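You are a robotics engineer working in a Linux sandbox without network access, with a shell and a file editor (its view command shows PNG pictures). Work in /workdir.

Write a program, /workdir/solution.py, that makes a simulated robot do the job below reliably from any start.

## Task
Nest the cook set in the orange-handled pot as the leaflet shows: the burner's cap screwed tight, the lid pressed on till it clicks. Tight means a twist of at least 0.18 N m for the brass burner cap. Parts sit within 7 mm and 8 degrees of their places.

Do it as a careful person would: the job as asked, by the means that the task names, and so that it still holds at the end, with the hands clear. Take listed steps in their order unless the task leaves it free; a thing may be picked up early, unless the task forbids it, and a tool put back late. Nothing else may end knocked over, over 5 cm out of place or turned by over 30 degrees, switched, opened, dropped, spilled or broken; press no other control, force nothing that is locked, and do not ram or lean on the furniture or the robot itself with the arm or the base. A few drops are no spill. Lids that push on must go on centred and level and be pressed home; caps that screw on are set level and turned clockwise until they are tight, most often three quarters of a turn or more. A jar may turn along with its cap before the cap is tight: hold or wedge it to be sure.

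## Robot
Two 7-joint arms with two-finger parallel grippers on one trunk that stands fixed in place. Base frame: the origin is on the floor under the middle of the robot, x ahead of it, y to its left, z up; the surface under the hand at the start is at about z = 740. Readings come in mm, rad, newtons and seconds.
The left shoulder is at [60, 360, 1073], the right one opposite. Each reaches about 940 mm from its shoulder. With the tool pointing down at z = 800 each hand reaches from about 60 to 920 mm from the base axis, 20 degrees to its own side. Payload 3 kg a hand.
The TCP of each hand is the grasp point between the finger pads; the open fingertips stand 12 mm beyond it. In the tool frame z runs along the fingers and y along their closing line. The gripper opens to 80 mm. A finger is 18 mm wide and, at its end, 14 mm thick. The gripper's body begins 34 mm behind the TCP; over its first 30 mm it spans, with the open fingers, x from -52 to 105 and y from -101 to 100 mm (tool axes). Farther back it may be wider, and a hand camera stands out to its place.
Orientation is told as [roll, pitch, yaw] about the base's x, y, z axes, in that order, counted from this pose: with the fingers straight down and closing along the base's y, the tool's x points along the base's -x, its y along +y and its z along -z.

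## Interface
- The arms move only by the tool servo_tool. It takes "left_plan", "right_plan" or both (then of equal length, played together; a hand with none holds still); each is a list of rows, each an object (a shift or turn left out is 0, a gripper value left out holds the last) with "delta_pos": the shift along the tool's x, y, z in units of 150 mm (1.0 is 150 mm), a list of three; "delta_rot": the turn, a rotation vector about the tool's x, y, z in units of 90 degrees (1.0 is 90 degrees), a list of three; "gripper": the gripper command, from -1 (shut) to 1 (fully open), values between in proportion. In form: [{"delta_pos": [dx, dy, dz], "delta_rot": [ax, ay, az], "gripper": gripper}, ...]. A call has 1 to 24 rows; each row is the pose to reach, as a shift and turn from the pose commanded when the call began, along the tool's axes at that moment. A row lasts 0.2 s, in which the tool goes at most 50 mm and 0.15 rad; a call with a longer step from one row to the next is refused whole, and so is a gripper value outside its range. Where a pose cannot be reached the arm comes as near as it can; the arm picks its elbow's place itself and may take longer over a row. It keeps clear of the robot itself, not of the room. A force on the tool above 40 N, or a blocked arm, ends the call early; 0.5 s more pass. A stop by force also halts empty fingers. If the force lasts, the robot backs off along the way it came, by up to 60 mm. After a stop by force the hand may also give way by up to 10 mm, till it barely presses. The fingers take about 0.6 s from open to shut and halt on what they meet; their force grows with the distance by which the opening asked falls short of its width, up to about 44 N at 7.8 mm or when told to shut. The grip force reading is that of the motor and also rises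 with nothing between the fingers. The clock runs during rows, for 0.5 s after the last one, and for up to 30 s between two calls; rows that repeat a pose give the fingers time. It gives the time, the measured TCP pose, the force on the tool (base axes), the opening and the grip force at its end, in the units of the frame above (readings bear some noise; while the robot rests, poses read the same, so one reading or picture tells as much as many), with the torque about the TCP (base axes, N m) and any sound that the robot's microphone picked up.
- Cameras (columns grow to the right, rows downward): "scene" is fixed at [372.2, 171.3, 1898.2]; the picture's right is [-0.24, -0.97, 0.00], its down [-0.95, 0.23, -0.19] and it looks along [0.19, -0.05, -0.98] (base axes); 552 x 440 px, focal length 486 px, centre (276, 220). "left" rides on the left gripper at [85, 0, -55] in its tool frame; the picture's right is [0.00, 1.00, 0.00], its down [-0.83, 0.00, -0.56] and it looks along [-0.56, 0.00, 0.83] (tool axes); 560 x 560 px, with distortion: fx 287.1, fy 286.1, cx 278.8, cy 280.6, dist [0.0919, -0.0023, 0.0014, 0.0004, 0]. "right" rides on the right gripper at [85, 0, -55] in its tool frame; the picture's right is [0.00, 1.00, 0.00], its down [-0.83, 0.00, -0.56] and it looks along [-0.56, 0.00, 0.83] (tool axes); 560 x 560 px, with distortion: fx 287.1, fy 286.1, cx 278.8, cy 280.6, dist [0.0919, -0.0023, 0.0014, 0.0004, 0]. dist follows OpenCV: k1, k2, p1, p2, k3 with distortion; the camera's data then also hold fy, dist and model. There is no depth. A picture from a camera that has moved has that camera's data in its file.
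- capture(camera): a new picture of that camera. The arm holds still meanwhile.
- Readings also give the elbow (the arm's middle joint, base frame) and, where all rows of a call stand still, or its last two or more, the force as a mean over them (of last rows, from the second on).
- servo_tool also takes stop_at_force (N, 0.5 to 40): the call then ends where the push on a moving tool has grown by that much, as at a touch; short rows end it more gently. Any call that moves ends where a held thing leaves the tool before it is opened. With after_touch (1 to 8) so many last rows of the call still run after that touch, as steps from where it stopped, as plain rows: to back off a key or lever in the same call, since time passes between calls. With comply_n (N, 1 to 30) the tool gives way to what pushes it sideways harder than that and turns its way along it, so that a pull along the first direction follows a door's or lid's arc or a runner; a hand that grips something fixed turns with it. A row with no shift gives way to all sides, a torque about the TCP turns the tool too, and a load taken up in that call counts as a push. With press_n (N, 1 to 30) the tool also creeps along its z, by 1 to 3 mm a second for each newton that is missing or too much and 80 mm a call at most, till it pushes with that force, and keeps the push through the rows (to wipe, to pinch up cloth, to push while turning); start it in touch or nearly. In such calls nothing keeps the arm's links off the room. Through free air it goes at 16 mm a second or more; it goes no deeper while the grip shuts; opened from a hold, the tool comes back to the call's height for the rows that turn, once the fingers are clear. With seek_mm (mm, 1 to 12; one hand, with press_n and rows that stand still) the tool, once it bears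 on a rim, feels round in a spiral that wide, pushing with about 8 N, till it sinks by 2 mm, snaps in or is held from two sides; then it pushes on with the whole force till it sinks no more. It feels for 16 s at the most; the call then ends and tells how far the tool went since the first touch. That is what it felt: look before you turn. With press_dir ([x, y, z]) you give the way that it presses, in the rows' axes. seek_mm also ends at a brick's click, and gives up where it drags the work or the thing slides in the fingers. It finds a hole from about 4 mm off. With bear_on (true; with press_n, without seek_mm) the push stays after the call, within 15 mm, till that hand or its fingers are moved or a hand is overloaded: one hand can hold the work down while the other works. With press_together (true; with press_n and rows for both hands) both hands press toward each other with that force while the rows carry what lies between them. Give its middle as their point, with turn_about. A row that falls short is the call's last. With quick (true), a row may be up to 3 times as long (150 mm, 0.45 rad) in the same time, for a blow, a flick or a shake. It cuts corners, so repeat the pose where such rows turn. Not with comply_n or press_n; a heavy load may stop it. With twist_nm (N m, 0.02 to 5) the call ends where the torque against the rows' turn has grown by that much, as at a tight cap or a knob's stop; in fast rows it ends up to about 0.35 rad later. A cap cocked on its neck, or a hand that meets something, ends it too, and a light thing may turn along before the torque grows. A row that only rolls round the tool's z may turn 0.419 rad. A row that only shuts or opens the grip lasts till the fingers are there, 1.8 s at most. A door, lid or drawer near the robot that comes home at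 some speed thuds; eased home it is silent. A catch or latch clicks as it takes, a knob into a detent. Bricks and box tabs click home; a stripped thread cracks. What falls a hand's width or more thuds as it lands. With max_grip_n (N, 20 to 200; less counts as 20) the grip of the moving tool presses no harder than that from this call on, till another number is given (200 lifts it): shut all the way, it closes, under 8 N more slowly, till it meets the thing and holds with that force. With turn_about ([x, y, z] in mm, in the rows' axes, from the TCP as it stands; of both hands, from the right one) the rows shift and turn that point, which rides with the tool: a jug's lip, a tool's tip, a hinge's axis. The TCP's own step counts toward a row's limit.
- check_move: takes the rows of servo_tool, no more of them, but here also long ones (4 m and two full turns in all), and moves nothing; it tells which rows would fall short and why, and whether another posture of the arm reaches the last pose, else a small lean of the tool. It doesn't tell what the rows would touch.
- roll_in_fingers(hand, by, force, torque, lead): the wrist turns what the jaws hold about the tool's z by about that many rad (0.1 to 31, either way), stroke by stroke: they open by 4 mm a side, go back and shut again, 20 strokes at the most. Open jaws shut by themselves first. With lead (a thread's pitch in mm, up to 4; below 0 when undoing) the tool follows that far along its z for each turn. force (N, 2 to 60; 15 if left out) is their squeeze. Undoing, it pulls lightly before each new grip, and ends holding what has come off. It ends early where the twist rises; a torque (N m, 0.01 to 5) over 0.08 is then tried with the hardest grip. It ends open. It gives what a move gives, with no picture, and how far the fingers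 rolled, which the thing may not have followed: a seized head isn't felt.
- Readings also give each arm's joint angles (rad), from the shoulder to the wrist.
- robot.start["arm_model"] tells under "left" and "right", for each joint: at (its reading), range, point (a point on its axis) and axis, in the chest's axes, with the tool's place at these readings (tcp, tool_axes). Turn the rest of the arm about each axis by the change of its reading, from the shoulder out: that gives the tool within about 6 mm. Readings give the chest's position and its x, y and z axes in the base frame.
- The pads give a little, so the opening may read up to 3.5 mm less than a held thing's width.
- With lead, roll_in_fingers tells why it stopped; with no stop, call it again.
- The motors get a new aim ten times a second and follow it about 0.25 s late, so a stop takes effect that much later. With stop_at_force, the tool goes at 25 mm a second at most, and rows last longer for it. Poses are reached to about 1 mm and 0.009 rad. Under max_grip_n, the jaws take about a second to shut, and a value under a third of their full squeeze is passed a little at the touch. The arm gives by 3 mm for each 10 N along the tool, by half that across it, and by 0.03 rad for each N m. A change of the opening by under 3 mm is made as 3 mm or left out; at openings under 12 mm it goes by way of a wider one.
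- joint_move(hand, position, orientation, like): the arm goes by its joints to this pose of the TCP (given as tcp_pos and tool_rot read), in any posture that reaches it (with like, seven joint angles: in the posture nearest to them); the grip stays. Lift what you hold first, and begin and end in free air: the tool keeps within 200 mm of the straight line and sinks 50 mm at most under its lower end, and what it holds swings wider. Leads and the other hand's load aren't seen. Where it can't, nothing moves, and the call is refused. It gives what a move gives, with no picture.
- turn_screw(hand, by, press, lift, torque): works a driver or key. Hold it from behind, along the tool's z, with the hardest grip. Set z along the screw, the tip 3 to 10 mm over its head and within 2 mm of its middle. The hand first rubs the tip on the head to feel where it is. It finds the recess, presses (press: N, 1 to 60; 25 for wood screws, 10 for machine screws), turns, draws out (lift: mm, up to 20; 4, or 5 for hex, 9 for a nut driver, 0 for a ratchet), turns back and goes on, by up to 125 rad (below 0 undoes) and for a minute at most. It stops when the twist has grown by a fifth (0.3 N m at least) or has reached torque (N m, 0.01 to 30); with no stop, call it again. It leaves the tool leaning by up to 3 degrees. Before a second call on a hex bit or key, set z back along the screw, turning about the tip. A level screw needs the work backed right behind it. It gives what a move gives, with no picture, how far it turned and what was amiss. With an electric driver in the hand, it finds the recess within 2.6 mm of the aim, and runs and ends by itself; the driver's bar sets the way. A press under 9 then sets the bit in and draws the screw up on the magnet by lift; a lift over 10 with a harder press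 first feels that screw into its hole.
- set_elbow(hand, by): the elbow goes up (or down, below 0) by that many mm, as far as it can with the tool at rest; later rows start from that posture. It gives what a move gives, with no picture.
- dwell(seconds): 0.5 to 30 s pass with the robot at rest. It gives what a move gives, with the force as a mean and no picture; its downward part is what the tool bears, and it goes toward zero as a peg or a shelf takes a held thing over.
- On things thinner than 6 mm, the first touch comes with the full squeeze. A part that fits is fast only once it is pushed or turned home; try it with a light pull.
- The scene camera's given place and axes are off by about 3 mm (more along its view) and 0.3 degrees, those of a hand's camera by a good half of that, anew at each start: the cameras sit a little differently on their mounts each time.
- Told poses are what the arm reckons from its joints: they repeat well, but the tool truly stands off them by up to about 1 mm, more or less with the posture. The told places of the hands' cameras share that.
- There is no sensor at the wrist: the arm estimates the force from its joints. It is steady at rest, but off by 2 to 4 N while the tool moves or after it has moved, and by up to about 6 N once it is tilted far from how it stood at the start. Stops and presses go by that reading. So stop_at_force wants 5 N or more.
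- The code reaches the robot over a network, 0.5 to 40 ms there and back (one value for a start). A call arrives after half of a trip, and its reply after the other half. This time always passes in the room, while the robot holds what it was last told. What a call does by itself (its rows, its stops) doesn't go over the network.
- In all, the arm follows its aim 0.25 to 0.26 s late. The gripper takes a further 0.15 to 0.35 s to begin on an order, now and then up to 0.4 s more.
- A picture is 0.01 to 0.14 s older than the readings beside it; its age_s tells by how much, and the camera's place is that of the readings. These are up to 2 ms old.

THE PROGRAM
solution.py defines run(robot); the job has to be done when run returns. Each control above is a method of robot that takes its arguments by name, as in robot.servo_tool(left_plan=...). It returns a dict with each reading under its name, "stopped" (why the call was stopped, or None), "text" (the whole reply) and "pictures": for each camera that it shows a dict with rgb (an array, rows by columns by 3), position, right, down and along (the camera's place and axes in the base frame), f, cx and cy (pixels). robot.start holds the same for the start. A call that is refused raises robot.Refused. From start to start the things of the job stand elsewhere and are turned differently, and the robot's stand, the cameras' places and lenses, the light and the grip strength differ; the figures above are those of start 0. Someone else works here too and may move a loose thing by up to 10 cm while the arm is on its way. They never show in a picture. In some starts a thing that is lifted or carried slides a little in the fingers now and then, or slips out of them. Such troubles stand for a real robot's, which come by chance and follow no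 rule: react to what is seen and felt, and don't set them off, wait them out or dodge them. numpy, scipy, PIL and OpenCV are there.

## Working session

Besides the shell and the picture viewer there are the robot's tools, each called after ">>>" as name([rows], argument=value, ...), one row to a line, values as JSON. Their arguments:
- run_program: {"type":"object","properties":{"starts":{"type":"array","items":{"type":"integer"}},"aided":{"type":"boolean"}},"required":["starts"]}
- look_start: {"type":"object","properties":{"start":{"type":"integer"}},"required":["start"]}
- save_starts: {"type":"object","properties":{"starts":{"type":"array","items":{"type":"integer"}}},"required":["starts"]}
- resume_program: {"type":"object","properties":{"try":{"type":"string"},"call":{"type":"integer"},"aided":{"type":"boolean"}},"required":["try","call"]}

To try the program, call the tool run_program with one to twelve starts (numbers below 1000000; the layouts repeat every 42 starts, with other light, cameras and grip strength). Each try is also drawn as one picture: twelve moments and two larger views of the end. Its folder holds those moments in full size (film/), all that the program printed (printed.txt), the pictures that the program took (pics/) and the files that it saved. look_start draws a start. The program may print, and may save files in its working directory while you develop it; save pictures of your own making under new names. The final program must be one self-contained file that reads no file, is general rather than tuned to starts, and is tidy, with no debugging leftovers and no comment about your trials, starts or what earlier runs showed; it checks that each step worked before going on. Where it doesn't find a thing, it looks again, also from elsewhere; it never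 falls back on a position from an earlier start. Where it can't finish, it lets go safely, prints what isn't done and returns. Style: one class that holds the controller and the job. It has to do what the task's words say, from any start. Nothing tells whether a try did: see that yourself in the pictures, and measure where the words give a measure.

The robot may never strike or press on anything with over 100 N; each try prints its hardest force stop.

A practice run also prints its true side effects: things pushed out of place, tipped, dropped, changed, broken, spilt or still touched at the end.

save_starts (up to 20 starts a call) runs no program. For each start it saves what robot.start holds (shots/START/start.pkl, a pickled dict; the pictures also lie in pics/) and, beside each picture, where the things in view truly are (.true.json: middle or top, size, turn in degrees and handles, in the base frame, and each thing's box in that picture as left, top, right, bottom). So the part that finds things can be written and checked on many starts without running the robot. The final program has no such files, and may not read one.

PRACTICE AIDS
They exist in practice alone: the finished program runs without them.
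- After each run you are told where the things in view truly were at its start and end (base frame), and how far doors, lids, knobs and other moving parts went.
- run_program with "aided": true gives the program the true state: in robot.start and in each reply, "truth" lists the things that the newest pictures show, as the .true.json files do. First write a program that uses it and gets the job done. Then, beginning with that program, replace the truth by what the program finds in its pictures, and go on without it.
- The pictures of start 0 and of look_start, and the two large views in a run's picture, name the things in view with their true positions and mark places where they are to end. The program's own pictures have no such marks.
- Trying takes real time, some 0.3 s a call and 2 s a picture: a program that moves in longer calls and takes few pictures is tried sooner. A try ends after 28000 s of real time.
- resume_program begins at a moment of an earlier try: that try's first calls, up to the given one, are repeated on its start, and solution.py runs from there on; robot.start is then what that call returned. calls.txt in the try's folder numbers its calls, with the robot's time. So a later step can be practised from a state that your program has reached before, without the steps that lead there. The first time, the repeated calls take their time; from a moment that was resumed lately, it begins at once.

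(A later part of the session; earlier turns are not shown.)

```bash
cd /workdir; cat src/a_head.py src/b_class.py src/c_motion.py
```

```text
"""Nests a camping cook set in its pot, in the order of the leaflet.

Every part is round, so each is modelled as a few circles about an axis and is
located by fitting those circles to the edges in the hand cameras' pictures.
Lengths are in mm, angles in rad, all in the base frame unless said otherwise.
"""
from collections import namedtuple
from itertools import product

import cv2
import numpy as np
from scipy.spatial.transform import Rotation

UP = np.array([0.0, 0.0, 1.0])
DOWN = np.diag([-1.0, 1.0, -1.0])       # tool axes with the fingers straight down
SIDE = {"left": 1, "right": -1}
SHOULDER = {hand: np.array([60.0, 360.0 * side, 1073.0]) for hand, side in SIDE.items()}
PARK = {hand: np.array([430.0, 440.0 * side, 1090.0]) for hand, side in SIDE.items()}
TIP = 12.0                              # from the TCP to the fingertips
WIDE = 80.0                             # the fingers' full opening
GIVE_ALONG, GIVE_OUTWARD = 0.42, 0.13   # mm per N that the arm yields as it presses down
PITCH, THREAD = 2.0, 15.2               # the cap's lead per turn, and its turn till it is down
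SEEN, STILL_THERE = 0.45, 0.33          # the least scores to find a part and to confirm one
TABLE_Z, BOARD_Z = 740.0, 755.0
BOARD_HALF = np.array([150.0, 440.0])

# Colours as log(red / green) and log(blue / green), counted from the table's wood.
SHADES = (("wood", 0.0, 0.0), ("wood", -0.12, 0.02), ("teal", -0.29, 0.22), ("grey", -0.17, 0.34),
          ("grey", -0.13, 0.22), ("brass", 0.02, -0.26), ("green", -0.5, -0.3), ("orange", 0.28, -0.22),
          ("orange", 0.42, -0.55), ("red", 0.2, 0.2), ("red", 0.5, 0.1))

# Where a part is: the middle of its foot and the direction of its axis.
Pose = namedtuple("Pose", "foot axis")
# wall:     a vessel's wall thickness (it is pinched by the wall), 0 for other parts
# width:    the gap between the fingers that hold it
# bite:     how far below its top the fingertips reach
# seat:     the height of its foot over the pot's foot when it is put in its place
# outlines: circles (radius, height, side, weight) that show as edges on the side
#           NEAR to the camera, on the FAR side, or ALL round
# patches:  circles (radius, height, colour) along which it shows that colour
Part = namedtuple("Part", "radius height wall width bite seat outlines patches")
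NEAR, FAR, ALL = 1, -1, 0


def vessel(radius, height, rim, seat, colour):
    """An open part whose rim is a round bead between two radii."""
    level = height - (rim[1] - rim[0]) / 2
    outlines = ((rim[1], level, ALL, 1.0), (rim[0], level, ALL, 0.8), (radius - 1.2, 1.5, NEAR, 0.3))
    return Part(radius, height, 3.5, 3.5, 10.0, seat, outlines, ((radius - 2, height - 8, colour),))


# In the order of the leaflet.
PARTS = {
    "pot": vessel(75.0, 80.0, (73.6, 75.3), 0.0, "grey"),
    "inner pot": vessel(68.0, 69.0, (66.55, 68.65), 4.0, "grey"),
    "green bowl": vessel(61.0, 61.0, (59.0, 61.7), 8.0, "green"),
    "orange bowl": vessel(54.0, 53.0, (52.0, 54.7), 12.0, "orange"),
    "burner": Part(29.5, 38.0, 0.0, 45.0, 10.0, 16.0,
                   ((22.8, 37.5, ALL, 0.7), (14.5, 38.0, ALL, 1.0), (29.4, 24.0, NEAR, 0.7),
                    (29.0, 1.0, NEAR, 0.3)), ((19.0, 38.0, "brass"),)),
    "cap": Part(27.0, 13.0, 0.0, 53.3, 9.0, 50.0,
                ((26.8, 12.3, FAR, 1.0), (26.7, 12.5, NEAR, 0.6), (26.6, 0.8, NEAR, 0.6)),
                ((20.0, 13.0, "brass"), (7.0, 13.0, "brass"))),
    "ring": Part(31.0, 12.0, 0.0, 60.7, 8.5, 48.0,
                 ((30.6, 11.5, FAR, 1.0), (11.9, 12.0, NEAR, 1.0), (11.5, 12.0, FAR, 0.5),
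                  (30.5, 11.5, NEAR, 0.3), (30.9, 0.8, NEAR, 0.6)), ((22.0, 12.0, "grey"),)),
    "windshield": vessel(47.0, 48.0, (44.65, 47.05), 16.0, "red"),
    "lid": Part(76.5, 28.0, 0.0, 23.0, 14.0, 75.0,
                ((76.3, 8.5, FAR, 1.0), (75.3, 7.0, NEAR, 1.0), (11.7, 27.5, FAR, 0.7),
                 (11.5, 11.0, NEAR, 0.3)), ((55.0, 10.0, "grey"), (5.0, 28.0, "orange"))),
}


def unit(vector):
    return np.asarray(vector, float) / np.linalg.norm(vector, axis=-1, keepdims=True)


def turn(rotation_vector):
    return cv2.Rodrigues(np.array(rotation_vector, float))[0]


def wrap(angle):
    return (angle + np.pi) % (2 * np.pi) - np.pi


def lean_of(axis):
    """The rotation vector that tips the vertical onto this axis."""
    cross = np.cross(UP, axis)
    sine = np.linalg.norm(cross)
    return cross * (np.arctan2(sine, axis[2]) / sine) if sine > 1e-9 else np.zeros(3)


def tilt_of(pose):
    return np.linalg.norm(lean_of(pose.axis))


def attitude(yaw, lean=(0.0, 0.0, 0.0)):
    """Tool axes: fingers down, turned by yaw about the vertical, then leaned."""
    return turn(lean) @ turn(UP * yaw) @ DOWN


def spokes(axis, count):
    """Unit vectors spread evenly round an axis (or round each of several axes)."""
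    first = unit(np.cross(axis, [0.05, 1.0, 0.0]))[..., None, :]
    second = np.cross(np.asarray(axis)[..., None, :], first)
    angle = np.arange(count)[:, None] * (2 * np.pi / count)
    return np.cos(angle) * first + np.sin(angle) * second


def plane(centre, half, step, height):
    """A level grid of points; its rows run along y."""
    x, y = np.meshgrid(*(c + np.arange(-h, h + step / 2, step) for c, h in zip(centre, half)), indexing="ij")
    return np.dstack([x, y, np.full_like(x, height)])


class CookSet:
    """The robot's controller and the job. A step that goes wrong raises RuntimeError."""

    def __init__(self, robot):
        self.robot = robot
        self.state = dict(robot.start)
        self.opening = {hand: WIDE for hand in SIDE}
        self.wood = {hand: self.wood_colour(robot.start["pictures"][hand]) for hand in SIDE}
        self.mount = {hand: np.zeros(6) for hand in SIDE}   # shift and turn of each camera
        self.board = None
        self.where = {}         # the last seen pose of each part that is not in a hand
        self.nested = ["pot"]
        self.heard = []         # the sounds picked up so far
        self.held = None        # (hand, part, the part's pose in the tool's frame)

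    # -------------------------------------------------------------------- motion

    def tool(self, hand):
        """The measured place and axes of a hand's tool."""
        axes = Rotation.from_euler("xyz", self.state[hand + "_tool_rot"]).as_matrix() @ DOWN
        return np.array(self.state[hand + "_tcp_pos"], float), axes

    def play(self, hand, path, **options):
        """Runs poses as steps from the measured one; gives the reason of a stop, or None."""
        origin, frame = self.tool(hand)
        for first in range(0, len(path), 24):
            poses = path[first:first + 24]
            rows = [{"delta_pos": ((position - origin) @ frame / 150).tolist(),
                     "delta_rot": (Rotation.from_matrix(frame.T @ axes).as_rotvec() / (np.pi / 2)).tolist(),
                     "gripper": 2 * self.opening[hand] / WIDE - 1} for position, axes in poses]
            reply = self.robot.servo_tool(**{hand + "_plan": rows}, **options)
            self.state.update(reply)
            self.heard.append(str(reply.get("heard")))
            if reply["stopped"]:
                return reply["stopped"]
            origin, frame = poses[-1]
        return None

    @staticmethod
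    def mid_yaw(hand, position):
        """The yaw at which the last joint is in the middle of its range."""
        away = position - SHOULDER[hand]
        return np.arctan2(away[..., 1], away[..., 0]) - SIDE[hand] * np.pi / 4

    def yaw_and_lean(self, hand, position, axes):
        """Splits tool axes, counting the yaw so that it runs on within the last joint's range."""
        lean = lean_of(-axes[:, 2])
        level = turn(-lean) @ axes @ DOWN
        middle = self.mid_yaw(hand, position - 207 * axes[:, 2])
        return middle + wrap(np.arctan2(level[1, 0], level[0, 0]) - middle), lean

    def line(self, hand, position, axes, step, eased):
        """Poses along the straight way from where the tool is to this pose."""
        origin, frame = self.tool(hand)
        yaw, lean = self.yaw_and_lean(hand, origin, frame)
        last_yaw, last_lean = self.yaw_and_lean(hand, position, axes)
        swing = abs(last_yaw - yaw) + np.linalg.norm(last_lean - lean)
        count = int(max(np.linalg.norm(position - origin) / step, swing / 0.14) * (1.35 if eased else 1)) + 1
        shares = np.arange(1, count + 1) / count
        if eased:
            shares = 0.4 * shares + 0.3 * (1 - np.cos(np.pi * shares))
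        return [(origin + share * (position - origin),
                 attitude(yaw + share * (last_yaw - yaw), lean + share * (last_lean - lean)))
                for share in shares] + [(position, axes)]

    def move(self, hand, position, axes, step=35.0):
        """Goes straight to a pose through free air."""
        stopped = self.play(hand, self.line(hand, position, axes, step, True))
        self.check_hold()
        if stopped or np.linalg.norm(self.tool(hand)[0] - position) > 6:
            raise RuntimeError(f"the {hand} hand fell short of its aim ({stopped})")

    def feel(self, hand, position, axes, step=2.0):
        """Goes slowly to a pose; tells whether it touched something on the way."""
        touched = self.play(hand, self.line(hand, position, axes, step, False), stop_at_force=7.0)
        self.check_hold()
        return touched is not None

    def fingers(self, hand, opening):
        self.opening[hand] = opening
        self.play(hand, [self.tool(hand)] * 2)

    def back_off(self, hand, distance):
        position, axes = self.tool(hand)
        self.move(hand, position - distance * axes[:, 2], axes, 15.0)

    def push(self, hand):
        """The force with which the tool pushes along the fingers."""
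        return -self.tool(hand)[1][:, 2] @ self.state[hand + "_force"]

    def bear_down(self, hand, force):
        """Adds to the push along the tool, offsetting the arm's sideways give as it does."""
        position, axes = self.tool(hand)
        outward = unit((position - SHOULDER[hand]) * [1, 1, 0])
        shift = force * (GIVE_ALONG * axes[:, 2] - GIVE_OUTWARD * outward)
        count = int(abs(force) / 4) + 1
        self.play(hand, [(position + shift * min(k / count, 1), axes) for k in range(1, count + 3)])

    def press(self, hand, force):
        """Bears down, or eases off, till the tool pushes with about this force."""
        for _ in range(2 if force else 1):
            missing = force - self.push(hand)
            if abs(missing) > 2.5:
                self.bear_down(hand, missing)

    def safe_height(self):
        """The height of the TCP at which the hand and its load pass over everything."""
        highest = max([BOARD_Z + PARTS["pot"].height + 15] + [
            pose.foot[2] + PARTS[name].height + PARTS[name].radius * np.sin(tilt_of(pose))
            for name, pose in self.where.items()])
        load = self.held[2].foot[2] + PARTS[self.held[1]].radius * np.sin(tilt_of(
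            Pose(None, -self.held[2].axis))) if self.held else 0.0
        return highest + 12 + max(load, TIP + 4)

    def rise(self, hand):
        position, axes = self.tool(hand)
        if position[2] < self.safe_height() - 2:
            self.move(hand, np.append(position[:2], self.safe_height()), axes, 20.0)

    def park(self, hand):
        if np.linalg.norm(self.tool(hand)[0] - PARK[hand]) > 10:
            self.rise(hand)
            self.move(hand, PARK[hand], attitude(0.0))

    def travel(self, hand, position, axes):
        """Clears the other hand away and goes over everything to this pose, or to right above it."""
        self.park("right" if hand == "left" else "left")
        self.rise(hand)
        self.move(hand, np.append(position[:2], max(position[2], self.safe_height())), axes)

    def holds(self, hand, name):
        """Whether the fingers stand as far apart as this part is wide."""
        gap, width = self.state[hand + "_finger_gap"], PARTS[name].width
        return max(0.2 * width, width - 4.5) < gap < width + 4.5

    def check_hold(self):
        if self.held and not self.holds(*self.held[:2]):
            name, self.held = self.held[1], None
            raise RuntimeError(f"the {name} slipped out of the fingers")
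```

```bash
cd /workdir; cat src/d_plan.py src/v_vision.py
```

```text
    # ------------------------------------------------------------------ planning

    def on_board(self, points):
        """Points in the board's axes, counted from its middle."""
        middle, axes = self.board
        return (points[..., :2] - middle) @ axes

    def board_margin(self, points):
        """How far inside the board's edges points are; below 0 outside."""
        return (BOARD_HALF - np.abs(self.on_board(points))).min(-1)

    def hazard(self, hand, position, axes, opening, inside=(), ignore=()):
        """How near a pose brings the arm to its limits and the hand to things; from 1 on, too near.

        inside names the parts that the fingers are meant to reach into or to hold.
        """
        wrist = position - 207 * axes[:, 2] - SHOULDER[hand]
        wrist -= 88 * unit(wrist - (wrist @ axes[:, 2]) * axes[:, 2])
        roll = abs(self.yaw_and_lean(hand, position, axes)[0] - self.mid_yaw(hand, position - 207 * axes[:, 2]))
        fingers = [(x, side * (opening / 2 + y), z) for x in (-10, 10) for side in (1, -1)
                   for y, z in ((0, 12), (14, 12), (14, -3), (27, -29))]
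        body = [(side * x, y, z) for side in (1, -1) for x, z in ((20, -34), (32, -85)) for y in range(-102, 103, 17)]
        boxes = [(x, y, z) for x in (-52, 73, 92, 112) for y in (-17, 17) for z in (-48, -88)]
        points = position + np.array(fingers + body + boxes) @ axes.T
        behind, beside = self.on_board(points).T
        leaflet = 0.8 * (BOARD_HALF[0] + 17 - behind) + 0.6 * (points[:, 2] - TABLE_Z)
        gaps = [np.maximum(leaflet, np.abs(beside) - 330).min(), points[len(fingers):, 2].min() - BOARD_Z]
        for name in self.where.keys() - set(ignore):
            pose = self.where[name]
            offsets = points[len(fingers) if name in inside else 0:] - pose.foot
            heights = offsets @ pose.axis
            radii = np.linalg.norm(offsets - heights[:, None] * pose.axis, axis=1)
            gaps.append(np.maximum(radii - PARTS[name].radius - 6 * (name == "pot"),
                                   heights - PARTS[name].height).min())
        clutter = (np.abs(beside) > BOARD_HALF[1] + 70) & (points[:, 2] < TABLE_Z + 130)
        excess = np.array([(np.linalg.norm(wrist) - 690) / 22, (roll - 2.2) / 0.4, (18 - min(gaps)) / 14])
        return (np.maximum(excess, 0) ** 2).sum() + 0.5 * clutter.mean() + 0.02 * roll

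    @staticmethod
    def grip_pose(name, pose, yaw, side, slant):
        """The tool's pose on a part: a vessel by its wall on one side, slanted about the closing line."""
        part = PARTS[name]
        axes = attitude(yaw, lean_of(pose.axis))
        contact = pose.foot + pose.axis * (part.height - part.bite / 2 + 7 * abs(np.sin(slant)))
        if part.wall:
            contact = contact + side * (part.radius - part.wall / 2) * axes[:, 1]
        axes = axes @ turn([0.0, slant, 0.0])
        return contact - (TIP - part.bite / 2) * axes[:, 2], axes

    @staticmethod
    def in_tool(pose, position, axes):
        return Pose((pose.foot - position) @ axes, pose.axis @ axes)

    @staticmethod
    def carry_pose(grip, target, yaw):
        """The tool's pose that brings a held part to the target."""
        axes = attitude(yaw, lean_of(target.axis)) @ turn(-lean_of(-grip.axis))
        return target.foot - axes @ grip.foot, axes

    def peek_pose(self, target, axes):
        """From here the camera sees the target past what the hand holds."""
        return np.append((target.foot - 38 * axes[:, 0])[:2], self.safe_height()), axes

    def plan_carry(self, hand, name, grip, target, inside=(), ignore=()):
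        """The least hazard of bringing a held part to the target, and the yaw that has it."""
        now = self.yaw_and_lean(hand, *self.tool(hand))[0]
        options = []
        for yaw in self.mid_yaw(hand, target.foot) + np.linspace(-2.4, 2.4, 17):
            position, axes = self.carry_pose(grip, target, yaw)
            opening = PARTS[name].width + 10
            hazard = max(self.hazard(hand, position, axes, opening, inside, ignore),
                         self.hazard(hand, *self.peek_pose(target, axes), opening, inside, ignore))
            options.append((hazard + 0.02 * abs(yaw - now), yaw))
        return min(options)

    def plan_grip(self, name, avoid=(), ignore=()):
        """The best (hand, yaw, side, slant) to take a part with, whether it can go straight to its place, the cost."""
        part, pose, best = PARTS[name], self.where[name], (None, False, np.inf)
        seat = Pose(self.where["pot"].foot + part.seat * UP, UP)
        inside = [other for other, there in self.where.items()
                  if np.linalg.norm((there.foot - pose.foot)[:2]) < PARTS[other].radius - 10]
        for hand, side in product(SIDE, (1, -1) if part.wall else (1,)):
            grip = self.in_tool(pose, *self.grip_pose(name, pose, 0.0, side, 0.0))
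            onward = 0.0 if name == "pot" else self.plan_carry(hand, name, grip, seat, PARTS, ignore)[0]
            yaws = self.mid_yaw(hand, pose.foot) + np.linspace(-2.5, 2.5, 34)
            for slant, yaw in product(sorted(np.arange(-5, 6) * 0.15, key=abs), yaws):
                position, axes = self.grip_pose(name, pose, yaw, side, slant)
                direct = slant == 0 and onward < 1
                cost = (onward if direct else 1.0 + abs(slant)) + 0.0005 * np.linalg.norm(position - SHOULDER[hand])
                cost += 2 * sum(np.linalg.norm(position + 30 * axes[:, 0] - tried) < 25 for tried in avoid)
                if cost < best[2]:
                    cost += 2 * max(self.hazard(hand, position, axes, part.width + 22, inside, ignore),
                                    self.hazard(hand, position - 110 * axes[:, 2], axes, WIDE, inside, ignore))
                if cost < best[2]:
                    best = (hand, yaw, side, slant), direct, cost
        return best

    def pot_in_the_way(self, pot):
        """Whether the pot, standing so, would keep the hand from one of the small parts."""
        kept, gone = dict(self.where), ["inner pot", "green bowl", "orange bowl"]
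        self.where["pot"] = pot
        blocked = any(self.plan_grip(name, ignore=gone)[2] > max(self.plan_grip(name, ignore=gone + ["pot"])[2], 1.6) + 0.6
                      for name in ("burner", "cap", "ring") if np.linalg.norm(self.where[name].foot - pot.foot) < 230)
        self.where = kept
        return blocked

    def plan_spot(self, origin):
        """A level, free spot near the origin for the held part, in easy reach, and the yaw for it."""
        hand, name, grip = self.held
        radius = PARTS[name].radius
        spots = plane((580, 0), (230, 420), 8.0, BOARD_Z).reshape(-1, 3)
        margin = self.board_margin(spots)
        spots[margin < 0, 2] = TABLE_Z
        usable = (margin > 30) | (margin < -radius - 15)
        for other, pose in self.where.items():
            room = 55 if other == "pot" and radius < 40 else 22
            usable &= np.linalg.norm((spots - pose.foot)[:, :2], axis=1) > radius + PARTS[other].radius + room
        pot = self.where["pot"].foot if name != "pot" else np.zeros(3)
        reach = [np.linalg.norm((spots - shoulder)[:, :2], axis=1) < 760 for shoulder in SHOULDER.values()
                 if np.linalg.norm((pot - shoulder)[:2]) < 790]
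        usable &= np.all(reach, axis=0) if name == "pot" else np.any(reach, axis=0)
        cost = np.linalg.norm((spots - origin)[:, :2], axis=1) + 60 * (margin < 0)
        while usable.any():
            spot = Pose(spots[usable][cost[usable].argmin()], UP)
            hazard, yaw = self.plan_carry(hand, name, grip, spot)
            if hazard < 0.6 and not (name == "pot" and self.pot_in_the_way(spot)):
                return spot, yaw
            usable &= np.linalg.norm(spots - spot.foot, axis=1) > 22
        raise RuntimeError(f"there is no free spot for the {name}")

    def off_axis(self, name):
        """How far a part stands from the pot's axis, as a vector."""
        pot = self.where["pot"]
        return np.cross(pot.axis, np.cross(self.where[name].foot - pot.foot, pot.axis))

    def guide_of(self, name):
        """The part that this one has to go into or over."""
        innermost = [other for other in self.nested if PARTS[other].wall][-1]
        return {"cap": "burner", "ring": "cap", "lid": "pot"}.get(name, innermost)

    def place_of(self, name):
        """Where a part is to be put: centred on its guide, and toward the pot's axis as the play allows."""
        pot, offset = self.where["pot"], self.off_axis(self.guide_of(name))
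        play = 0.8 if PARTS[name].wall else 2.5 if name == "burner" else 0.0
        offset = offset * max(1 - play / (np.linalg.norm(offset) + 1e-6), 0.0)
        return Pose(pot.foot + offset + PARTS[name].seat * pot.axis, pot.axis)

    # ------------------------------------------------------------------ pictures

    @staticmethod
    def chroma(rgb):
        tone = np.log(cv2.GaussianBlur(rgb.astype(np.float32), (0, 0), 1.0) + 10.0)
        return tone[..., ::2] - tone[..., 1:2]

    def wood_colour(self, picture):
        """The table's colour as this camera shows it, for a white balance."""
        rgb = picture["rgb"][:400]
        chroma = self.chroma(rgb)
        warm = (np.abs(chroma - [0.23, -0.39]) < [0.22, 0.31]).all(2) & (rgb.max(2) < 250) & (rgb[..., 1] > 70)
        return np.median(chroma[warm], axis=0) if warm.sum() > 500 else np.array([0.15, -0.26])

    def prepare(self, picture, hand, position, axes, opening):
        """Turns a picture into a view: edges, colour masks and what the hand leaves free."""
        view = dict(hand=hand, tool=(position, axes), eye=np.array(picture["position"], float),
                    axes=np.array([picture["right"], picture["down"], picture["along"]], float),
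                    focal=np.array([picture["f"], picture.get("fy", picture["f"])]),
                    centre=np.array([picture["cx"], picture["cy"]]),
                    dist=np.array(picture.get("dist", np.zeros(5)), float),
                    tone=cv2.GaussianBlur(np.log(picture["rgb"].astype(np.float32) + 30.0), (0, 0), 0.9))
        view["edges"] = self.edge_directions(view["tone"], 0.035)
        view["soft"] = cv2.GaussianBlur(view["edges"], (0, 0), 1.8)
        red, blue = np.moveaxis(self.chroma(picture["rgb"]) - self.wood[hand], 2, 0)
        nearest = np.argmin([(red - r) ** 2 + (blue - b) ** 2 for _, r, b in SHADES], axis=0)
        for colour, _, _ in SHADES:
            view[colour] = np.array([shade[0] == colour for shade in SHADES], np.uint8)[nearest]
        view["glare"] = picture["rgb"][..., :2].min(2) > 210
        free = np.ones(nearest.shape, np.uint8)
        for side in (1, -1):
            corners = np.array([(x, side * (opening / 2 + y), z) for x in (-11, 11) for y, z in
                                ((-0.5, 13), (15, 13), (15, -6), (28, -28), (28, -36), (-0.5, -12), (9, -36))])
            cv2.fillConvexPoly(free, cv2.convexHull(
                self.project(view, position + corners @ axes.T).astype(np.int32)), 0)
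        body = np.array([(22.0, y, -33.0) for y in np.linspace(-70, 70, 9)])
        free[int(self.project(view, position + body @ axes.T)[:, 1].min()):] = 0
        view["free"] = cv2.erode(free, np.ones((7, 7), np.uint8), borderValue=0)
        return view

    @staticmethod
    def edge_directions(tone, faint):
        """Per pixel (cos, sin) of twice the edge normal's angle, fading out under a faint slope."""
        dx, dy = (cv2.Sobel(tone, cv2.CV_32F, *order, scale=0.125) for order in ((1, 0), (0, 1)))
        xx, yy, xy = (dx * dx).sum(2), (dy * dy).sum(2), (dx * dy).sum(2)
        return np.dstack([xx - yy, 2 * xy]) / (xx + yy + faint ** 2)[..., None]

    def eye(self, view, mount=None):
        """The camera's place and axes, corrected by what is known of its mount."""
        mount = self.mount[view["hand"]] if mount is None else mount
        return view["eye"] + view["tool"][1] @ mount[:3], turn(mount[3:]) @ view["axes"]

    def project(self, view, points, mount=None):
        """Pixel coordinates of points; those out of the lens's field land outside the picture."""
        eye, axes = self.eye(view, mount)
        seen = (points - eye) @ axes.T
        depth = np.maximum(seen[..., 2], 1.0)
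        x, y = np.clip(seen[..., 0] / depth, -2, 2), np.clip(seen[..., 1] / depth, -2, 2)
        k1, k2, p1, p2, k3 = view["dist"]
        r2 = np.minimum(x * x + y * y, 2.5)
        gain = 1 + r2 * (k1 + r2 * (k2 + r2 * k3))
        bent = np.stack([x * gain + 2 * p1 * x * y + p2 * (r2 + 2 * x * x),
                         y * gain + 2 * p2 * x * y + p1 * (r2 + 2 * y * y)], -1)
        return bent * view["focal"] + view["centre"]

    @staticmethod
    def lookup(image, pixels):
        """The image at the nearest pixels; the border stands in for what lies outside."""
        index = np.clip(np.rint(pixels), 0, np.array(image.shape[1::-1]) - 1).astype(int)
        return image[index[..., 1], index[..., 0]]

    @staticmethod
    def resample(image, pixels):
        return cv2.remap(image, pixels.astype(np.float32), None, cv2.INTER_LINEAR)

    @staticmethod
    def hidden(eye, points, name, pose):
        """Which points this part hides from the eye; a vessel shows what is seen through its mouth."""
        part = PARTS[name]
        low, high = (0.0, 10.0 if name == "lid" else part.height)
        start, ray = points - pose.foot, eye - points
        height, climb = start @ pose.axis, np.maximum(ray @ pose.axis, 1e-6)
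        start, ray = start - height[..., None] * pose.axis, ray - climb[..., None] * pose.axis
        enter, leave = np.maximum((low - height) / climb, 0), (high - height) / climb
        nearest = np.clip(-(start * ray).sum(-1) / ((ray * ray).sum(-1) + 1e-9), enter, leave)
        miss, mouth = (np.linalg.norm(start + at[..., None] * ray, axis=-1) for at in (nearest, leave))
        through = (part.wall > 0) & (height > 0) & (mouth < part.radius - part.wall)
        return (leave > 0) & (enter < 1) & (miss < part.radius + 1.0) & ~through

    def circles(self, view, pose, radii, heights, count, blockers):
        """Circles about a pose's axis (one pose or many): points, pixels, sides, visibility."""
        spoke = spokes(pose.axis, count)[..., None, :, :]
        points = (pose.foot[..., None, None, :] + heights[:, None, None] * pose.axis[..., None, None, :]
                  + radii[:, None, None] * spoke)
        pixels, eye = self.project(view, points), self.eye(view)[0]
        visible = self.lookup(view["free"], pixels) > 0
        for other, where in blockers:
            visible &= ~self.hidden(eye, points, other, where)
        return points, pixels, ((eye - points) * spoke).sum(-1), visible

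    def outline(self, view, name, pose, count, blockers=()):
        """A part's outlines as points, pixels, unit normals and weights."""
        radii, heights, sides, weights = np.array(PARTS[name].outlines).T
        points, pixels, facing, visible = self.circles(view, pose, radii, heights, count, blockers)
        along = np.roll(pixels, -1, -2) - np.roll(pixels, 1, -2)
        normals = along[..., ::-1] * [1, -1] / (np.linalg.norm(along, axis=-1, keepdims=True) + 1e-9)
        return points, pixels, normals, weights[:, None] * (facing * sides[:, None] >= 0) * visible

    def edge_score(self, views, name, pose, blockers=(), field="edges", count=48):
        """From 0 to 1, how well the pictures' edges follow the part's outlines."""
        total, seen = 0.0, 0.05 * count
        for view in views:
            _, pixels, normals, weight = self.outline(view, name, pose, count, blockers)
            edge, x, y = self.lookup(view[field], pixels), normals[..., 0], normals[..., 1]
            total = total + (weight * (edge[..., 0] * (x * x - y * y) + edge[..., 1] * 2 * x * y)).sum((-1, -2))
            seen = seen + weight.sum((-1, -2))
        return total / seen

    def colour_score(self, views, name, pose, blockers=()):
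        """From 0 to 1, how far the part shows its colours where there is no glare."""
        shares = []
        for radius, height, colour in PARTS[name].patches:
            matching, seen = 0.5, 1.0
            for view in views:
                _, pixels, _, visible = self.circles(view, pose, np.array([radius]), np.array([height]), 48, blockers)
                visible &= ~self.lookup(view["glare"], pixels)
                matching += self.lookup(view[colour], pixels)[visible].sum()
                seen += visible.sum()
            shares.append(matching / seen)
        return min(shares)

    def score(self, views, name, pose, blockers=()):
        """From 0 to 1, how well the views show the part at this pose, give or take a little height."""
        near = Pose(pose.foot + np.outer([-2.4, -1.2, 0.0, 1.2, 2.4], UP), pose.axis)
        colour = 1.0 if name in self.nested[1:] else self.colour_score(views, name, pose, blockers)
        return self.edge_score(views, name, near, blockers).max() * min(1.0, 0.2 + 2 * colour)

    def find_edges(self, view, pixels, normals, reach):
        """Along each normal the offset of the likeliest edge within reach, and its strength."""
        offsets = np.arange(-np.ceil(2 * reach) - 2, np.ceil(2 * reach) + 3) * 0.5
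        tone = self.resample(view["tone"], pixels[:, None] + offsets[:, None] * normals[:, None])
        slope = np.linalg.norm(tone[:, 2:] - tone[:, :-2], axis=-1)
        before, here, after, offsets = slope[:, :-2], slope[:, 1:-1], slope[:, 2:], offsets[2:-2]
        strength = here ** 2 / (here ** 2 + 0.04 ** 2) * ((here >= before) & (here > after))
        best = np.argmax(strength * here ** 0.3 * np.exp(-1.5 * (offsets / reach) ** 2), axis=1)
        pick = np.arange(len(best)), best
        bend = np.minimum(before[pick] - 2 * here[pick] + after[pick], -1e-9)
        return offsets[best] + 0.25 * np.clip((before[pick] - after[pick]) / bend, -1, 1), strength[pick]

    def fit(self, views, name, pose, blockers=(), settled=False, calibrate=None, reaches=(6, 4, 3, 2, 1.5, 1.5)):
        """Moves a pose till the outlines lie on the pictures' edges.

        A settled part keeps its lean and ends at the height it began with. calibrate
        names a hand whose camera mount is to be found along with the pose.
        """
        across = spokes(pose.axis, 4)[:2]
        middle = pose.foot + pose.axis * PARTS[name].outlines[0][1]
        spread = np.array([10.0, 10.0] + ([0.01 if calibrate else 0.6, 1e-4, 1e-4] if settled else [5.0, 0.1, 0.1])
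                          + ([1.5] * 3 + [0.002] * 3 if calibrate else []))
        tiny = np.array([0.1] * 3 + [1e-3] * 2 + [0.1] * 3 + [1e-3] * 3)
        change = np.zeros(len(spread))

        def posed(values):
            spin = turn(values[3:5] @ across)
            return Pose(middle + values[:3] + spin @ (pose.foot - middle), spin @ pose.axis)

        for reach in reaches:
            now, rows, misses, weights = posed(change), [], [], []
            for view in views:
                points, pixels, normals, weight = self.outline(view, name, now, 96, blockers)
                use = weight > 0
                if not use.any():
                    continue
                points, pixels, normals = points[use], pixels[use], normals[use]
                miss, strength = self.find_edges(view, pixels, normals, reach)
                arm = points - middle - change[:3]
                moved = [self.project(view, points + step) for step in np.eye(3) * tiny[0]]
                moved += [self.project(view, points + np.cross(way * tiny[3], arm)) for way in across]
                if calibrate:
                    moved += [self.project(view, points, self.mount[calibrate] + step) for step in np.diag(tiny[5:])]
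                rows.append(((np.array(moved) - pixels) * normals).sum(-1).T / tiny[:len(change)])
                misses.append(miss)
                weights.append(weight[use] * strength)
            if not rows:
                break
            rows, misses, weights = np.vstack(rows), np.concatenate(misses), np.concatenate(weights)
            step = np.zeros(len(change))
            for scale in (reach, 0.6 * reach, 0.4 * reach):
                trust = 0.5 * weights / (1 + ((misses - rows @ step) / scale) ** 2) ** 2
                step = np.linalg.solve(rows.T @ (rows * trust[:, None]) + np.diag(spread ** -2),
                                       rows.T @ (trust * misses) - change / spread ** 2)
            change += step
            if calibrate:
                self.mount[calibrate] = self.mount[calibrate] + step[5:]
        fitted = posed(change)
        return Pose(fitted.foot - change[2] * UP, pose.axis) if settled else fitted

    def refine(self, views, name, guesses, blockers=(), settled=False, span=8.0):
        """The best fit near any of the guessed poses, and its score."""
        shifts = plane((0, 0), (span, span), span / 4, 0.0).reshape(-1, 3)
        tried = Pose(np.array([guess.foot for guess in guesses])[:, None] + shifts,
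                     np.array([guess.axis for guess in guesses])[:, None])
        scores = self.edge_score(views, name, tried, blockers, "soft", 24)
        fits = [self.fit(views, name, Pose(tried.foot[k, scores[k].argmax()], tried.axis[k, 0]), blockers, settled)
                for k in np.argsort(-scores.max(1))[:2]]
        return max(((pose, self.score(views, name, pose, blockers)) for pose in fits), key=lambda found: found[1])

    def candidates(self, views, name, grid):
        """Points of a level grid, 2 mm apart, round which the part's main circle and colour show."""
        part = PARTS[name]
        radius = part.outlines[0][0]
        y, x, _ = np.moveaxis(plane((0, 0), [2 * int(radius / 2 + 4)] * 2, 2.0, 0.0), 2, 0)
        distance, angle = np.hypot(x, y), 2 * np.arctan2(y, x)
        band = np.exp(-0.5 * ((distance - radius) / (1.5 + radius / 40)) ** 2)
        disc = (distance < radius) * 1.0

        def spread(image, kernel):
            return cv2.filter2D(image.astype(np.float32), -1, kernel, borderType=cv2.BORDER_CONSTANT)

        edges, colour, seen = 0.0, 0.0, 0.0
        for view in views:
            pixels = self.project(view, grid)
            free = self.lookup(view["free"], pixels).astype(np.float32)
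            edges = edges + free[..., None] * self.edge_directions(self.resample(view["tone"], pixels), 0.06)
            colour = colour + free * self.lookup(view[part.patches[0][2]], pixels)
            seen = seen + free
        roundness = spread(edges[..., 0], band * np.cos(angle)) + spread(edges[..., 1], band * np.sin(angle))
        roundness /= spread(seen, band) + 0.3 * band.sum()
        merit = roundness * np.minimum(0.03 + spread(colour, disc) / (spread(seen, disc) + 1.0), 0.4)
        peaks = np.argwhere(merit == cv2.dilate(merit, np.ones((15, 15))))
        peaks = peaks[np.argsort(-merit[tuple(peaks.T)])[:4]]
        return grid[tuple(peaks.T)]

    def search(self, views, name, centre, half):
        """The likeliest pose of a part on the board, on the table or tipped over the board's edge."""
        part = PARTS[name]
        height, found = part.outlines[0][1], []
        tip = np.arctan2(BOARD_Z - TABLE_Z, 1.3 * part.radius)
        stances = [(BOARD_Z, UP), (TABLE_Z, UP)] + [
            (TABLE_Z + part.radius * np.sin(tip), turn(tip * way) @ UP) for way in spokes(UP, 8)]
        for point in self.candidates(views, name, plane(centre, half, 2.0, BOARD_Z + height)):
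            near = [view for view in views if self.lookup(view["free"], self.project(view, point))] or views
            guesses = [Pose(np.append((point - height * axis)[:2], z), axis) for z, axis in stances]
            found.append(self.refine(near, name, guesses, span=12.0))
        return max(found, key=lambda candidate: candidate[1])

    def find_board(self, views):
        """The board's middle and its axes (away from the robot, to the left), or None."""
        step = 3.0
        grid = plane((700, 0), (420, 750), step, BOARD_Z)
        votes = 0.0
        for view in views:
            pixels = self.project(view, grid)
            votes = votes + self.lookup((view["teal"] - 1.0 * view["wood"]) * view["free"], pixels)
        votes, best = np.sign(votes).astype(np.float32), (0.4, None)
        for yaw in np.radians(np.arange(-15, 15.1, 0.5)):
            axes = turn(UP * yaw)[:2, :2]
            inside = (np.abs(plane((0, 0), (270, 480), step, 0.0)[..., :2] @ axes) < BOARD_HALF).all(2)
            match = cv2.filter2D(votes, -1, inside / inside.sum(), borderType=cv2.BORDER_CONSTANT)
            if match.max() > best[0]:
                best = match.max(), (grid.reshape(-1, 3)[match.argmax(), :2], axes)
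        return best[1]
```

```bash
cd /workdir; cat src/w_find.py src/z_run.py
```

```text
    # ------------------------------------------------------------ finding things

    def look(self, hand):
        picture = self.robot.capture(camera=hand)["pictures"][hand]
        return self.prepare(picture, hand, *self.tool(hand), self.state[hand + "_finger_gap"])

    def settle(self, views, name, pose):
        """Where a part stands flat on the board or the table, its fit with that known."""
        margin = self.board_margin(pose.foot)
        height = BOARD_Z if margin > -8 else TABLE_Z
        flat = margin > 8 or margin < -PARTS[name].radius - 5
        if abs(pose.foot[2] - height) > 10 or tilt_of(pose) > (0.2 if flat else 0.07):
            return pose
        top = pose.foot + pose.axis * PARTS[name].height
        return self.refine(views, name, [Pose(np.append(top[:2], height), UP)], settled=True)[0]

    def note(self, name, pose):
        """Keeps a part's pose; what is in the pot goes along with it."""
        if name == "pot" and "pot" in self.where:
            before = self.where["pot"]
            spin = turn(lean_of(pose.axis)) @ turn(-lean_of(before.axis))
            for other in self.nested[1:]:
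                self.where[other] = Pose(pose.foot + spin @ (self.where[other].foot - before.foot), pose.axis)
        self.where[name] = pose

    def survey(self):
        """Finds the board, the pot and every loose part, from new places while any is missing."""
        missing = [name for name in PARTS if name not in self.nested[1:]]
        for height, far, wide, yaw in ((1090, 670, 400, 0.0), (1010, 730, 480, 0.4), (1150, 600, 300, -0.4)):
            views = []
            for hand, side in SIDE.items():
                for x, y in ((far - 170, wide), (far, wide), (far, 110), (far - 170, 110)):
                    self.travel(hand, np.array([x, y * side, height]), attitude(yaw * side, (0.0, 0.2, 0.0)))
                    views.append(self.look(hand))
            self.board = self.board or self.find_board(views)
            for name in list(missing) if self.board else []:
                pose, score = self.search(views, name, (660, 0), (360, 660))
                if score > SEEN:
                    self.note(name, self.settle(views, name, pose))
                    missing.remove(name)
            if not missing:
                return
        raise RuntimeError("nowhere to be seen: " + ", ".join(missing))

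    def locate(self, views, name):
        """Finds a loose part or the pot anew near its last pose; gives how far it was off."""
        before = self.where[name]
        pose, score = self.refine(views, name, [before], span=10.0)
        if score < SEEN + 0.15:
            pose, score = max((pose, score), self.search(views, name, before.foot[:2], (170, 170)),
                              key=lambda found: found[1])
        if score < SEEN:
            raise RuntimeError(f"the {name} is not where it was")
        self.note(name, self.settle(views, name, pose))
        return np.linalg.norm(self.where[name].foot - before.foot)

    def look_into_pot(self, hand, yaw=None):
        """Takes a view from above the pot and finds the pot in it."""
        for _ in range(3):
            pot = self.where["pot"]
            if yaw is None:
                yaw = self.yaw_and_lean(hand, *self.tool(hand))[0]
            axes = attitude(yaw)
            self.opening[hand] = WIDE
            self.travel(hand, pot.foot + 170 * UP - 15 * axes[:, 0], axes)
            view = self.look(hand)
            if self.locate([view], "pot") < 20:
                return view
        raise RuntimeError("the pot does not stay put")

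    def calibrate(self, hand):
        """Finds how the hand's camera truly sits on its mount, by seeing the pot from all sides."""
        middle = self.mid_yaw(hand, self.where["pot"].foot)
        views = [self.look_into_pot(hand, middle + 1.7 * SIDE[hand])]
        for yaw, height in ((0.2, 260), (0.0, 150), (-1.6, 170)):
            self.travel(hand, self.where["pot"].foot + height * UP, attitude(middle + yaw * SIDE[hand]))
            views.append(self.look(hand))
        pot = self.fit(views, "pot", self.where["pot"], settled=True, calibrate=hand)
        if min(self.score([view], "pot", pot) for view in views) < SEEN:
            self.mount[hand] = np.zeros(6)
            raise RuntimeError("the views of the pot do not agree")
        self.note("pot", pot)

    def see_load(self, view):
        """Finds how the held part sits in the fingers; gives its pose, or None if that is not clear."""
        hand, name, grip = self.held
        position, axes = view["tool"]
        pose, score = self.refine([view], name, [Pose(position + axes @ grip.foot, axes @ grip.axis)], span=6.0)
        if score < SEEN:
            return None
        self.held = hand, name, self.in_tool(pose, position, axes)
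        return pose

    def confirm(self, view, names, blockers=()):
        """Finds the pot, or parts nested in it, close to where they were."""
        for name in names:
            pose, score = self.refine([view], name, [self.where[name]], blockers, settled=True, span=6.0)
            if score < STILL_THERE:
                raise RuntimeError(f"the {name} is not where it was")
            self.note(name, pose)

    def seated(self, hand, name):
        """Looks whether a part lies level in its place."""
        view = self.look_into_pot(hand)
        pose, score = self.refine([view], name, [self.place_of(name)], settled=True, span=10.0)
        free = self.fit([view], name, pose)
        rise = (free.foot - pose.foot + PARTS[name].height * (free.axis - pose.axis)) @ pose.axis
        if score < SEEN or abs(rise) > 5 or free.axis @ pose.axis < np.cos(0.12):
            return False
        self.where[name] = pose
        return True


def run(robot):
    CookSet(robot).work()
```

```bash
cd /workdir; cat src/x_job.py
```

```text
    # ------------------------------------------------------------------ handling

    def grasp(self, hand, name, position, axes, clearance):
        """Comes down the last stretch and shuts the fingers; tells whether they hold the part."""
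        part = PARTS[name]
        self.opening[hand] = min(part.width + clearance, WIDE)
        self.move(hand, position - (part.bite + 14) * axes[:, 2], axes, 15.0)
        if self.feel(hand, position, axes, 3.0):
            return False
        self.fingers(hand, 0.0)
        if self.holds(hand, name):
            return True
        self.loosen(hand)
        return False

    def loosen(self, hand):
        self.fingers(hand, np.clip(self.state[hand + "_finger_gap"] + 6.5, 13.0, WIDE))

    def pick(self, name):
        """Takes a part and lifts it; tells whether it can go straight to its place."""
        avoid = []
        for _ in range(5):
            (hand, *grip), direct, _ = self.plan_grip(name, avoid)
            position, axes = self.grip_pose(name, self.where[name], *grip)
            self.opening[hand] = WIDE
            self.travel(hand, position - 110 * axes[:, 2], axes)
            views = [self.look(hand)]
            if self.locate(views, name) > 20:
                continue
            position, axes = self.grip_pose(name, self.where[name], *grip)
            self.move(hand, position - 60 * axes[:, 2], axes)
            views.append(self.look(hand))
            if self.score(views[1:], name, self.where[name]) < 0.2:
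                self.locate(views[1:], name)
                continue
            self.locate(views, name)
            position, axes = self.grip_pose(name, self.where[name], *grip)
            in_pot = name != "pot" and np.linalg.norm((position - self.where["pot"].foot)[:2]) < 30
            if self.grasp(hand, name, position, axes, 8.0 if in_pot else 22.0):
                self.held = hand, name, self.in_tool(self.where.pop(name), *self.tool(hand))
                self.rise(hand)
                return direct
            avoid.append(position + 30 * axes[:, 0])
            self.back_off(hand, 50.0)
        raise RuntimeError(f"the {name} could not be gripped")

    def release(self, pose):
        """Lets go of the held part, which is then about at this pose, and draws the hand back."""
        hand, name, _ = self.held
        self.held, self.where[name] = None, pose
        self.loosen(hand)
        self.back_off(hand, 40.0)

    def set_down(self):
        """Puts the held part on the nearest good spot outside the pot."""
        hand, name, _ = self.held
        self.rise(hand)
        self.see_load(self.look(hand))
        position, axes = self.tool(hand)
        spot, yaw = self.plan_spot(position + axes @ self.held[2].foot)
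        position, axes = self.carry_pose(self.held[2], spot, yaw)
        self.travel(hand, position, axes)
        if self.feel(hand, position + 15 * UP, axes, 5.0):
            raise RuntimeError(f"something is in the way of the {name}")
        self.feel(hand, position - 8 * UP, axes)
        self.release(spot)

    def aim(self, name):
        """Carries the held part near its place and checks both in one picture; gives the tool's pose there."""
        hand, target = self.held[0], self.place_of(name)
        yaw = self.plan_carry(hand, name, self.held[2], target, PARTS)[1]
        self.travel(hand, *self.peek_pose(target, self.carry_pose(self.held[2], target, yaw)[1]))
        view = self.look(hand)
        load = self.see_load(view)
        if load is None:
            raise RuntimeError(f"the {name} sits badly in the fingers")
        self.confirm(view, dict.fromkeys(["pot", self.guide_of(name)]), [(name, load)])
        return self.carry_pose(self.held[2], self.place_of(name), yaw)

    def lower_vessel(self, hand, name, position, axes):
        """Lowers a vessel till the outer finger is just over the rims round it."""
        pot = self.where["pot"]
        rim = max(PARTS[other].seat + PARTS[other].height for other in self.nested
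                  if PARTS[other].wall and PARTS[other].radius < PARTS[name].radius + 24)
        tips = (position + TIP * axes[:, 2] - pot.foot) @ pot.axis - 10 * abs(axes[:, 0] @ pot.axis)
        position = position + pot.axis * max(rim + 1.5 - tips, 0.0)
        self.feel(hand, position, axes, 3.0)
        if (self.tool(hand)[0] - position) @ pot.axis > 5:
            raise RuntimeError(f"the {name} caught on a rim")

    def lower_solid(self, hand, name, position, axes):
        """Lowers a part till it bears on its seat, feeling round for the seat if it stops short."""
        axis, slack = self.where["pot"].axis, 3.0 if name in ("cap", "lid") else 5.0
        if not self.feel(hand, position + 16 * axis, axes, 5.0):
            self.feel(hand, position - 7 * axis, axes, 1.5)
        if slack < (self.tool(hand)[0] - position) @ axis < 14:
            self.play(hand, [self.tool(hand)] * 4, press_n=8.0, seek_mm=3.0)
        if (self.tool(hand)[0] - position) @ axis > slack:
            raise RuntimeError(f"the {name} did not go down onto its seat")

    def press_lid(self, hand):
        """Presses harder and harder till the lid is heard to snap home."""
        self.heard.clear()
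        for force in (15.0, 22.0, 27.0, 32.0):
            self.press(hand, force)
            clicked = any("snap" in sound or "click" in sound for sound in self.heard)
            if clicked and force > 20:
                break
        self.press(hand, 0.0)
        if not clicked:
            raise RuntimeError("the lid did not click")

    def put_in(self, name):
        hand = self.held[0]
        position, axes = self.aim(name)
        self.travel(hand, position, axes)
        if PARTS[name].wall:
            self.lower_vessel(hand, name, position, axes)
        else:
            self.lower_solid(hand, name, position, axes)
        if name == "lid":
            self.press_lid(hand)
        self.release(self.place_of(name))

    def nudge(self, hand, name):
        """Pushes a nested vessel back to the pot's axis, with the shut fingers inside its rim."""
        part, pose, offset = PARTS[name], self.where[name], self.off_axis(name)
        way, middle = -unit(offset), self.mid_yaw(hand, pose.foot)
        yaw = middle + wrap(2 * (np.arctan2(way[1], way[0]) - np.pi / 2 - middle)) / 2
        axes = attitude(yaw, lean_of(pose.axis))
        depth = min([6.0] + [part.height - 1.2 - PARTS[other].height - (self.where[other].foot - pose.foot) @ pose.axis
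                             for other in self.nested[self.nested.index(name) + 1:]])
        touch = np.sqrt((part.radius - part.wall) ** 2 - 9 ** 2) - 14
        start = pose.foot + (part.height - depth + TIP) * pose.axis + (touch - 5) * way
        self.opening[hand] = 0.0
        self.travel(hand, start, axes)
        self.move(hand, start + 20 * pose.axis, axes)
        if not self.feel(hand, start, axes, 4.0):
            self.feel(hand, start + 5 * way - offset, axes, 1.5)
            self.move(hand, start, axes)
        self.rise(hand)

    def grasp_in_pot(self, hand, name, yaw):
        position, axes = self.grip_pose(name, self.where[name], yaw, 1, 0.0)
        if np.linalg.norm(self.tool(hand)[0] - position) > 45:
            self.travel(hand, position, axes)
        if not self.grasp(hand, name, position, axes, 6.5):
            raise RuntimeError(f"the fingers did not get round the {name}")

    def slide(self, hand, name):
        """Moves the burner back to the pot's axis, holding it by its topmost part."""
        offset = self.off_axis(name)
        self.grasp_in_pot(hand, name, self.yaw_and_lean(hand, *self.tool(hand))[0])
        position, axes = self.tool(hand)
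        self.move(hand, position - offset - 1.5 * axes[:, 2], axes, 1.5)
        self.move(hand, position - offset, axes)
        self.loosen(hand)
        self.back_off(hand, 30.0)

    def twist(self, hand, angle, lead, **options):
        """Turns the cap clockwise; gives how far the hand sank and whether the twist stopped it."""
        position, axes = self.tool(hand)
        turns = np.linspace(0, angle, int(angle / 0.145) + 2)[1:]
        stopped = self.play(hand, [(position + axes[:, 2] * lead * by / (2 * np.pi), axes @ turn(UP * by))
                                   for by in turns], **options)
        return (self.tool(hand)[0] - position) @ axes[:, 2], stopped is not None

    def screw_stroke(self, hand, sunk, force):
        """Takes a fresh hold of the cap with the wrist wound back, and presses so that the burner stays."""
        pot = self.where["pot"]
        height = PARTS["cap"].seat - min(sunk, THREAD * PITCH / (2 * np.pi))
        self.where["cap"] = Pose(pot.foot + self.off_axis("cap") + height * pot.axis, pot.axis)
        self.grasp_in_pot(hand, "cap", self.mid_yaw(hand, pot.foot) + 2.55)
        self.press(hand, force)

    def end_stroke(self, hand):
        """Eases off and lets go of the cap, which is then where the fingers were."""
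        self.press(hand, 0.0)
        (position, axes), cap = self.tool(hand), self.where["cap"]
        self.where["cap"] = Pose(position + ((cap.foot - position) @ cap.axis) * cap.axis, cap.axis)
        self.loosen(hand)
        self.back_off(hand, 22.0)

    # ------------------------------------------------------------------- the job

    def hand_at_pot(self):
        """The hand that is over the pot already, else the one that reaches it best."""
        pot = self.where["pot"].foot
        return min(SIDE, key=lambda hand: np.linalg.norm(pot - SHOULDER[hand])
                   - 300 * (np.linalg.norm((pot - self.tool(hand)[0])[:2]) < 100))

    def ready_pot(self):
        """Sees to it that the pot stands flat and firm, in reach of both arms."""
        for attempt in range(3):
            self.look_into_pot(self.hand_at_pot())
            pot = self.where["pot"]
            reach = max(np.linalg.norm((pot.foot - shoulder)[:2]) for shoulder in SHOULDER.values())
            firm = tilt_of(pot) < 0.01 and not -80 < self.board_margin(pot.foot) < 17
            if firm and reach < 785 and (attempt or not self.pot_in_the_way(pot)):
                return
            self.pick("pot")
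            self.set_down()
        raise RuntimeError("the pot does not stand firm")

    def nest(self, name):
        for _ in range(2):
            if self.pick(name):
                break
            self.set_down()
        else:
            raise RuntimeError(f"the {name} cannot be brought into reach")
        self.put_in(name)
        if not self.seated(self.hand_at_pot(), name):
            raise RuntimeError(f"the {name} does not sit in its place")
        self.nested.append(name)

    def true_up(self):
        """Measures what shows of the nest, and centres what has drifted while it can still be reached."""
        hand = self.hand_at_pot()
        shown = [name for name in self.nested[1:] if PARTS[name].wall]
        shown += [name for name in self.nested if not PARTS[name].wall][-1:]
        for attempt in range(6):
            self.confirm(self.look_into_pot(hand), shown)
            strays = [name for name in shown if np.linalg.norm(self.off_axis(name)) > (
                3.5 if PARTS[name].radius > 60 else 7.0 if "windshield" in shown else 2.0)]
            if not strays or attempt == 5:
                return
            if PARTS[strays[0]].wall:
                self.nudge(hand, strays[0])
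            else:
                self.slide(hand, strays[0])

    def run_cap_down(self):
        """Turns the cap under a light push till it has sunk along its thread and sinks no more."""
        hand, sunk, turned = self.hand_at_pot(), 0.0, 0.0
        for _ in range(7):
            self.screw_stroke(hand, sunk, 9.0)
            for angle in (1.7, 1.7, 1.7):
                sink = self.twist(hand, angle, PITCH)[0]
                sunk, turned = sunk + sink, turned + angle
                down = turned > THREAD and sink < 0.3
                if down:
                    break
            self.end_stroke(hand)
            if down:
                break
        if not down or sunk < 3.5:
            raise RuntimeError("the cap does not run down its thread")

    def tighten_cap(self):
        """Twists the cap, pressing hard, till it resists with more than the 0.18 N m that is asked."""
        hand = self.hand_at_pot()
        for _ in range(3):
            self.screw_stroke(hand, np.inf, 20.0)
            resisted = self.twist(hand, 1.8, 0.0, twist_nm=0.21)[1]
            if resisted:
                self.press(hand, 20.0)
                self.twist(hand, 0.7, 0.0)
            self.end_stroke(hand)
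            if resisted:
                return
        raise RuntimeError("the cap does not get tight")

    def persist(self, step, *arguments):
        """Does a step, putting things in order and looking round anew after each mishap."""
        for attempt in range(5):
            try:
                if attempt:
                    self.let_go()
                    self.survey()
                return step(*arguments)
            except (RuntimeError, self.robot.Refused) as error:
                trouble = error
                print("Trouble:", trouble)
        raise RuntimeError(trouble)

    def let_go(self):
        if self.held:
            self.set_down()
        for hand in SIDE:
            self.rise(hand)
            self.opening[hand] = WIDE

    def work(self):
        try:
            self.survey()
            self.persist(self.ready_pot)
            for hand in SIDE:
                self.persist(self.calibrate, hand)
            self.fill()
            print("The cook set is nested, the cap tight and the lid home.")
        except (RuntimeError, self.robot.Refused) as trouble:
            print(f"Not done: {', '.join(name for name in PARTS if name not in self.nested)} ({trouble})")
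        self.let_go()
        for hand in SIDE:
            self.park(hand)

    def fill(self):
        for name in list(PARTS)[len(self.nested):]:
            self.persist(self.nest, name)
            if name == "cap":
                self.persist(self.run_cap_down)
                self.persist(self.tighten_cap)
            if name != "lid":
                self.persist(self.true_up)
```

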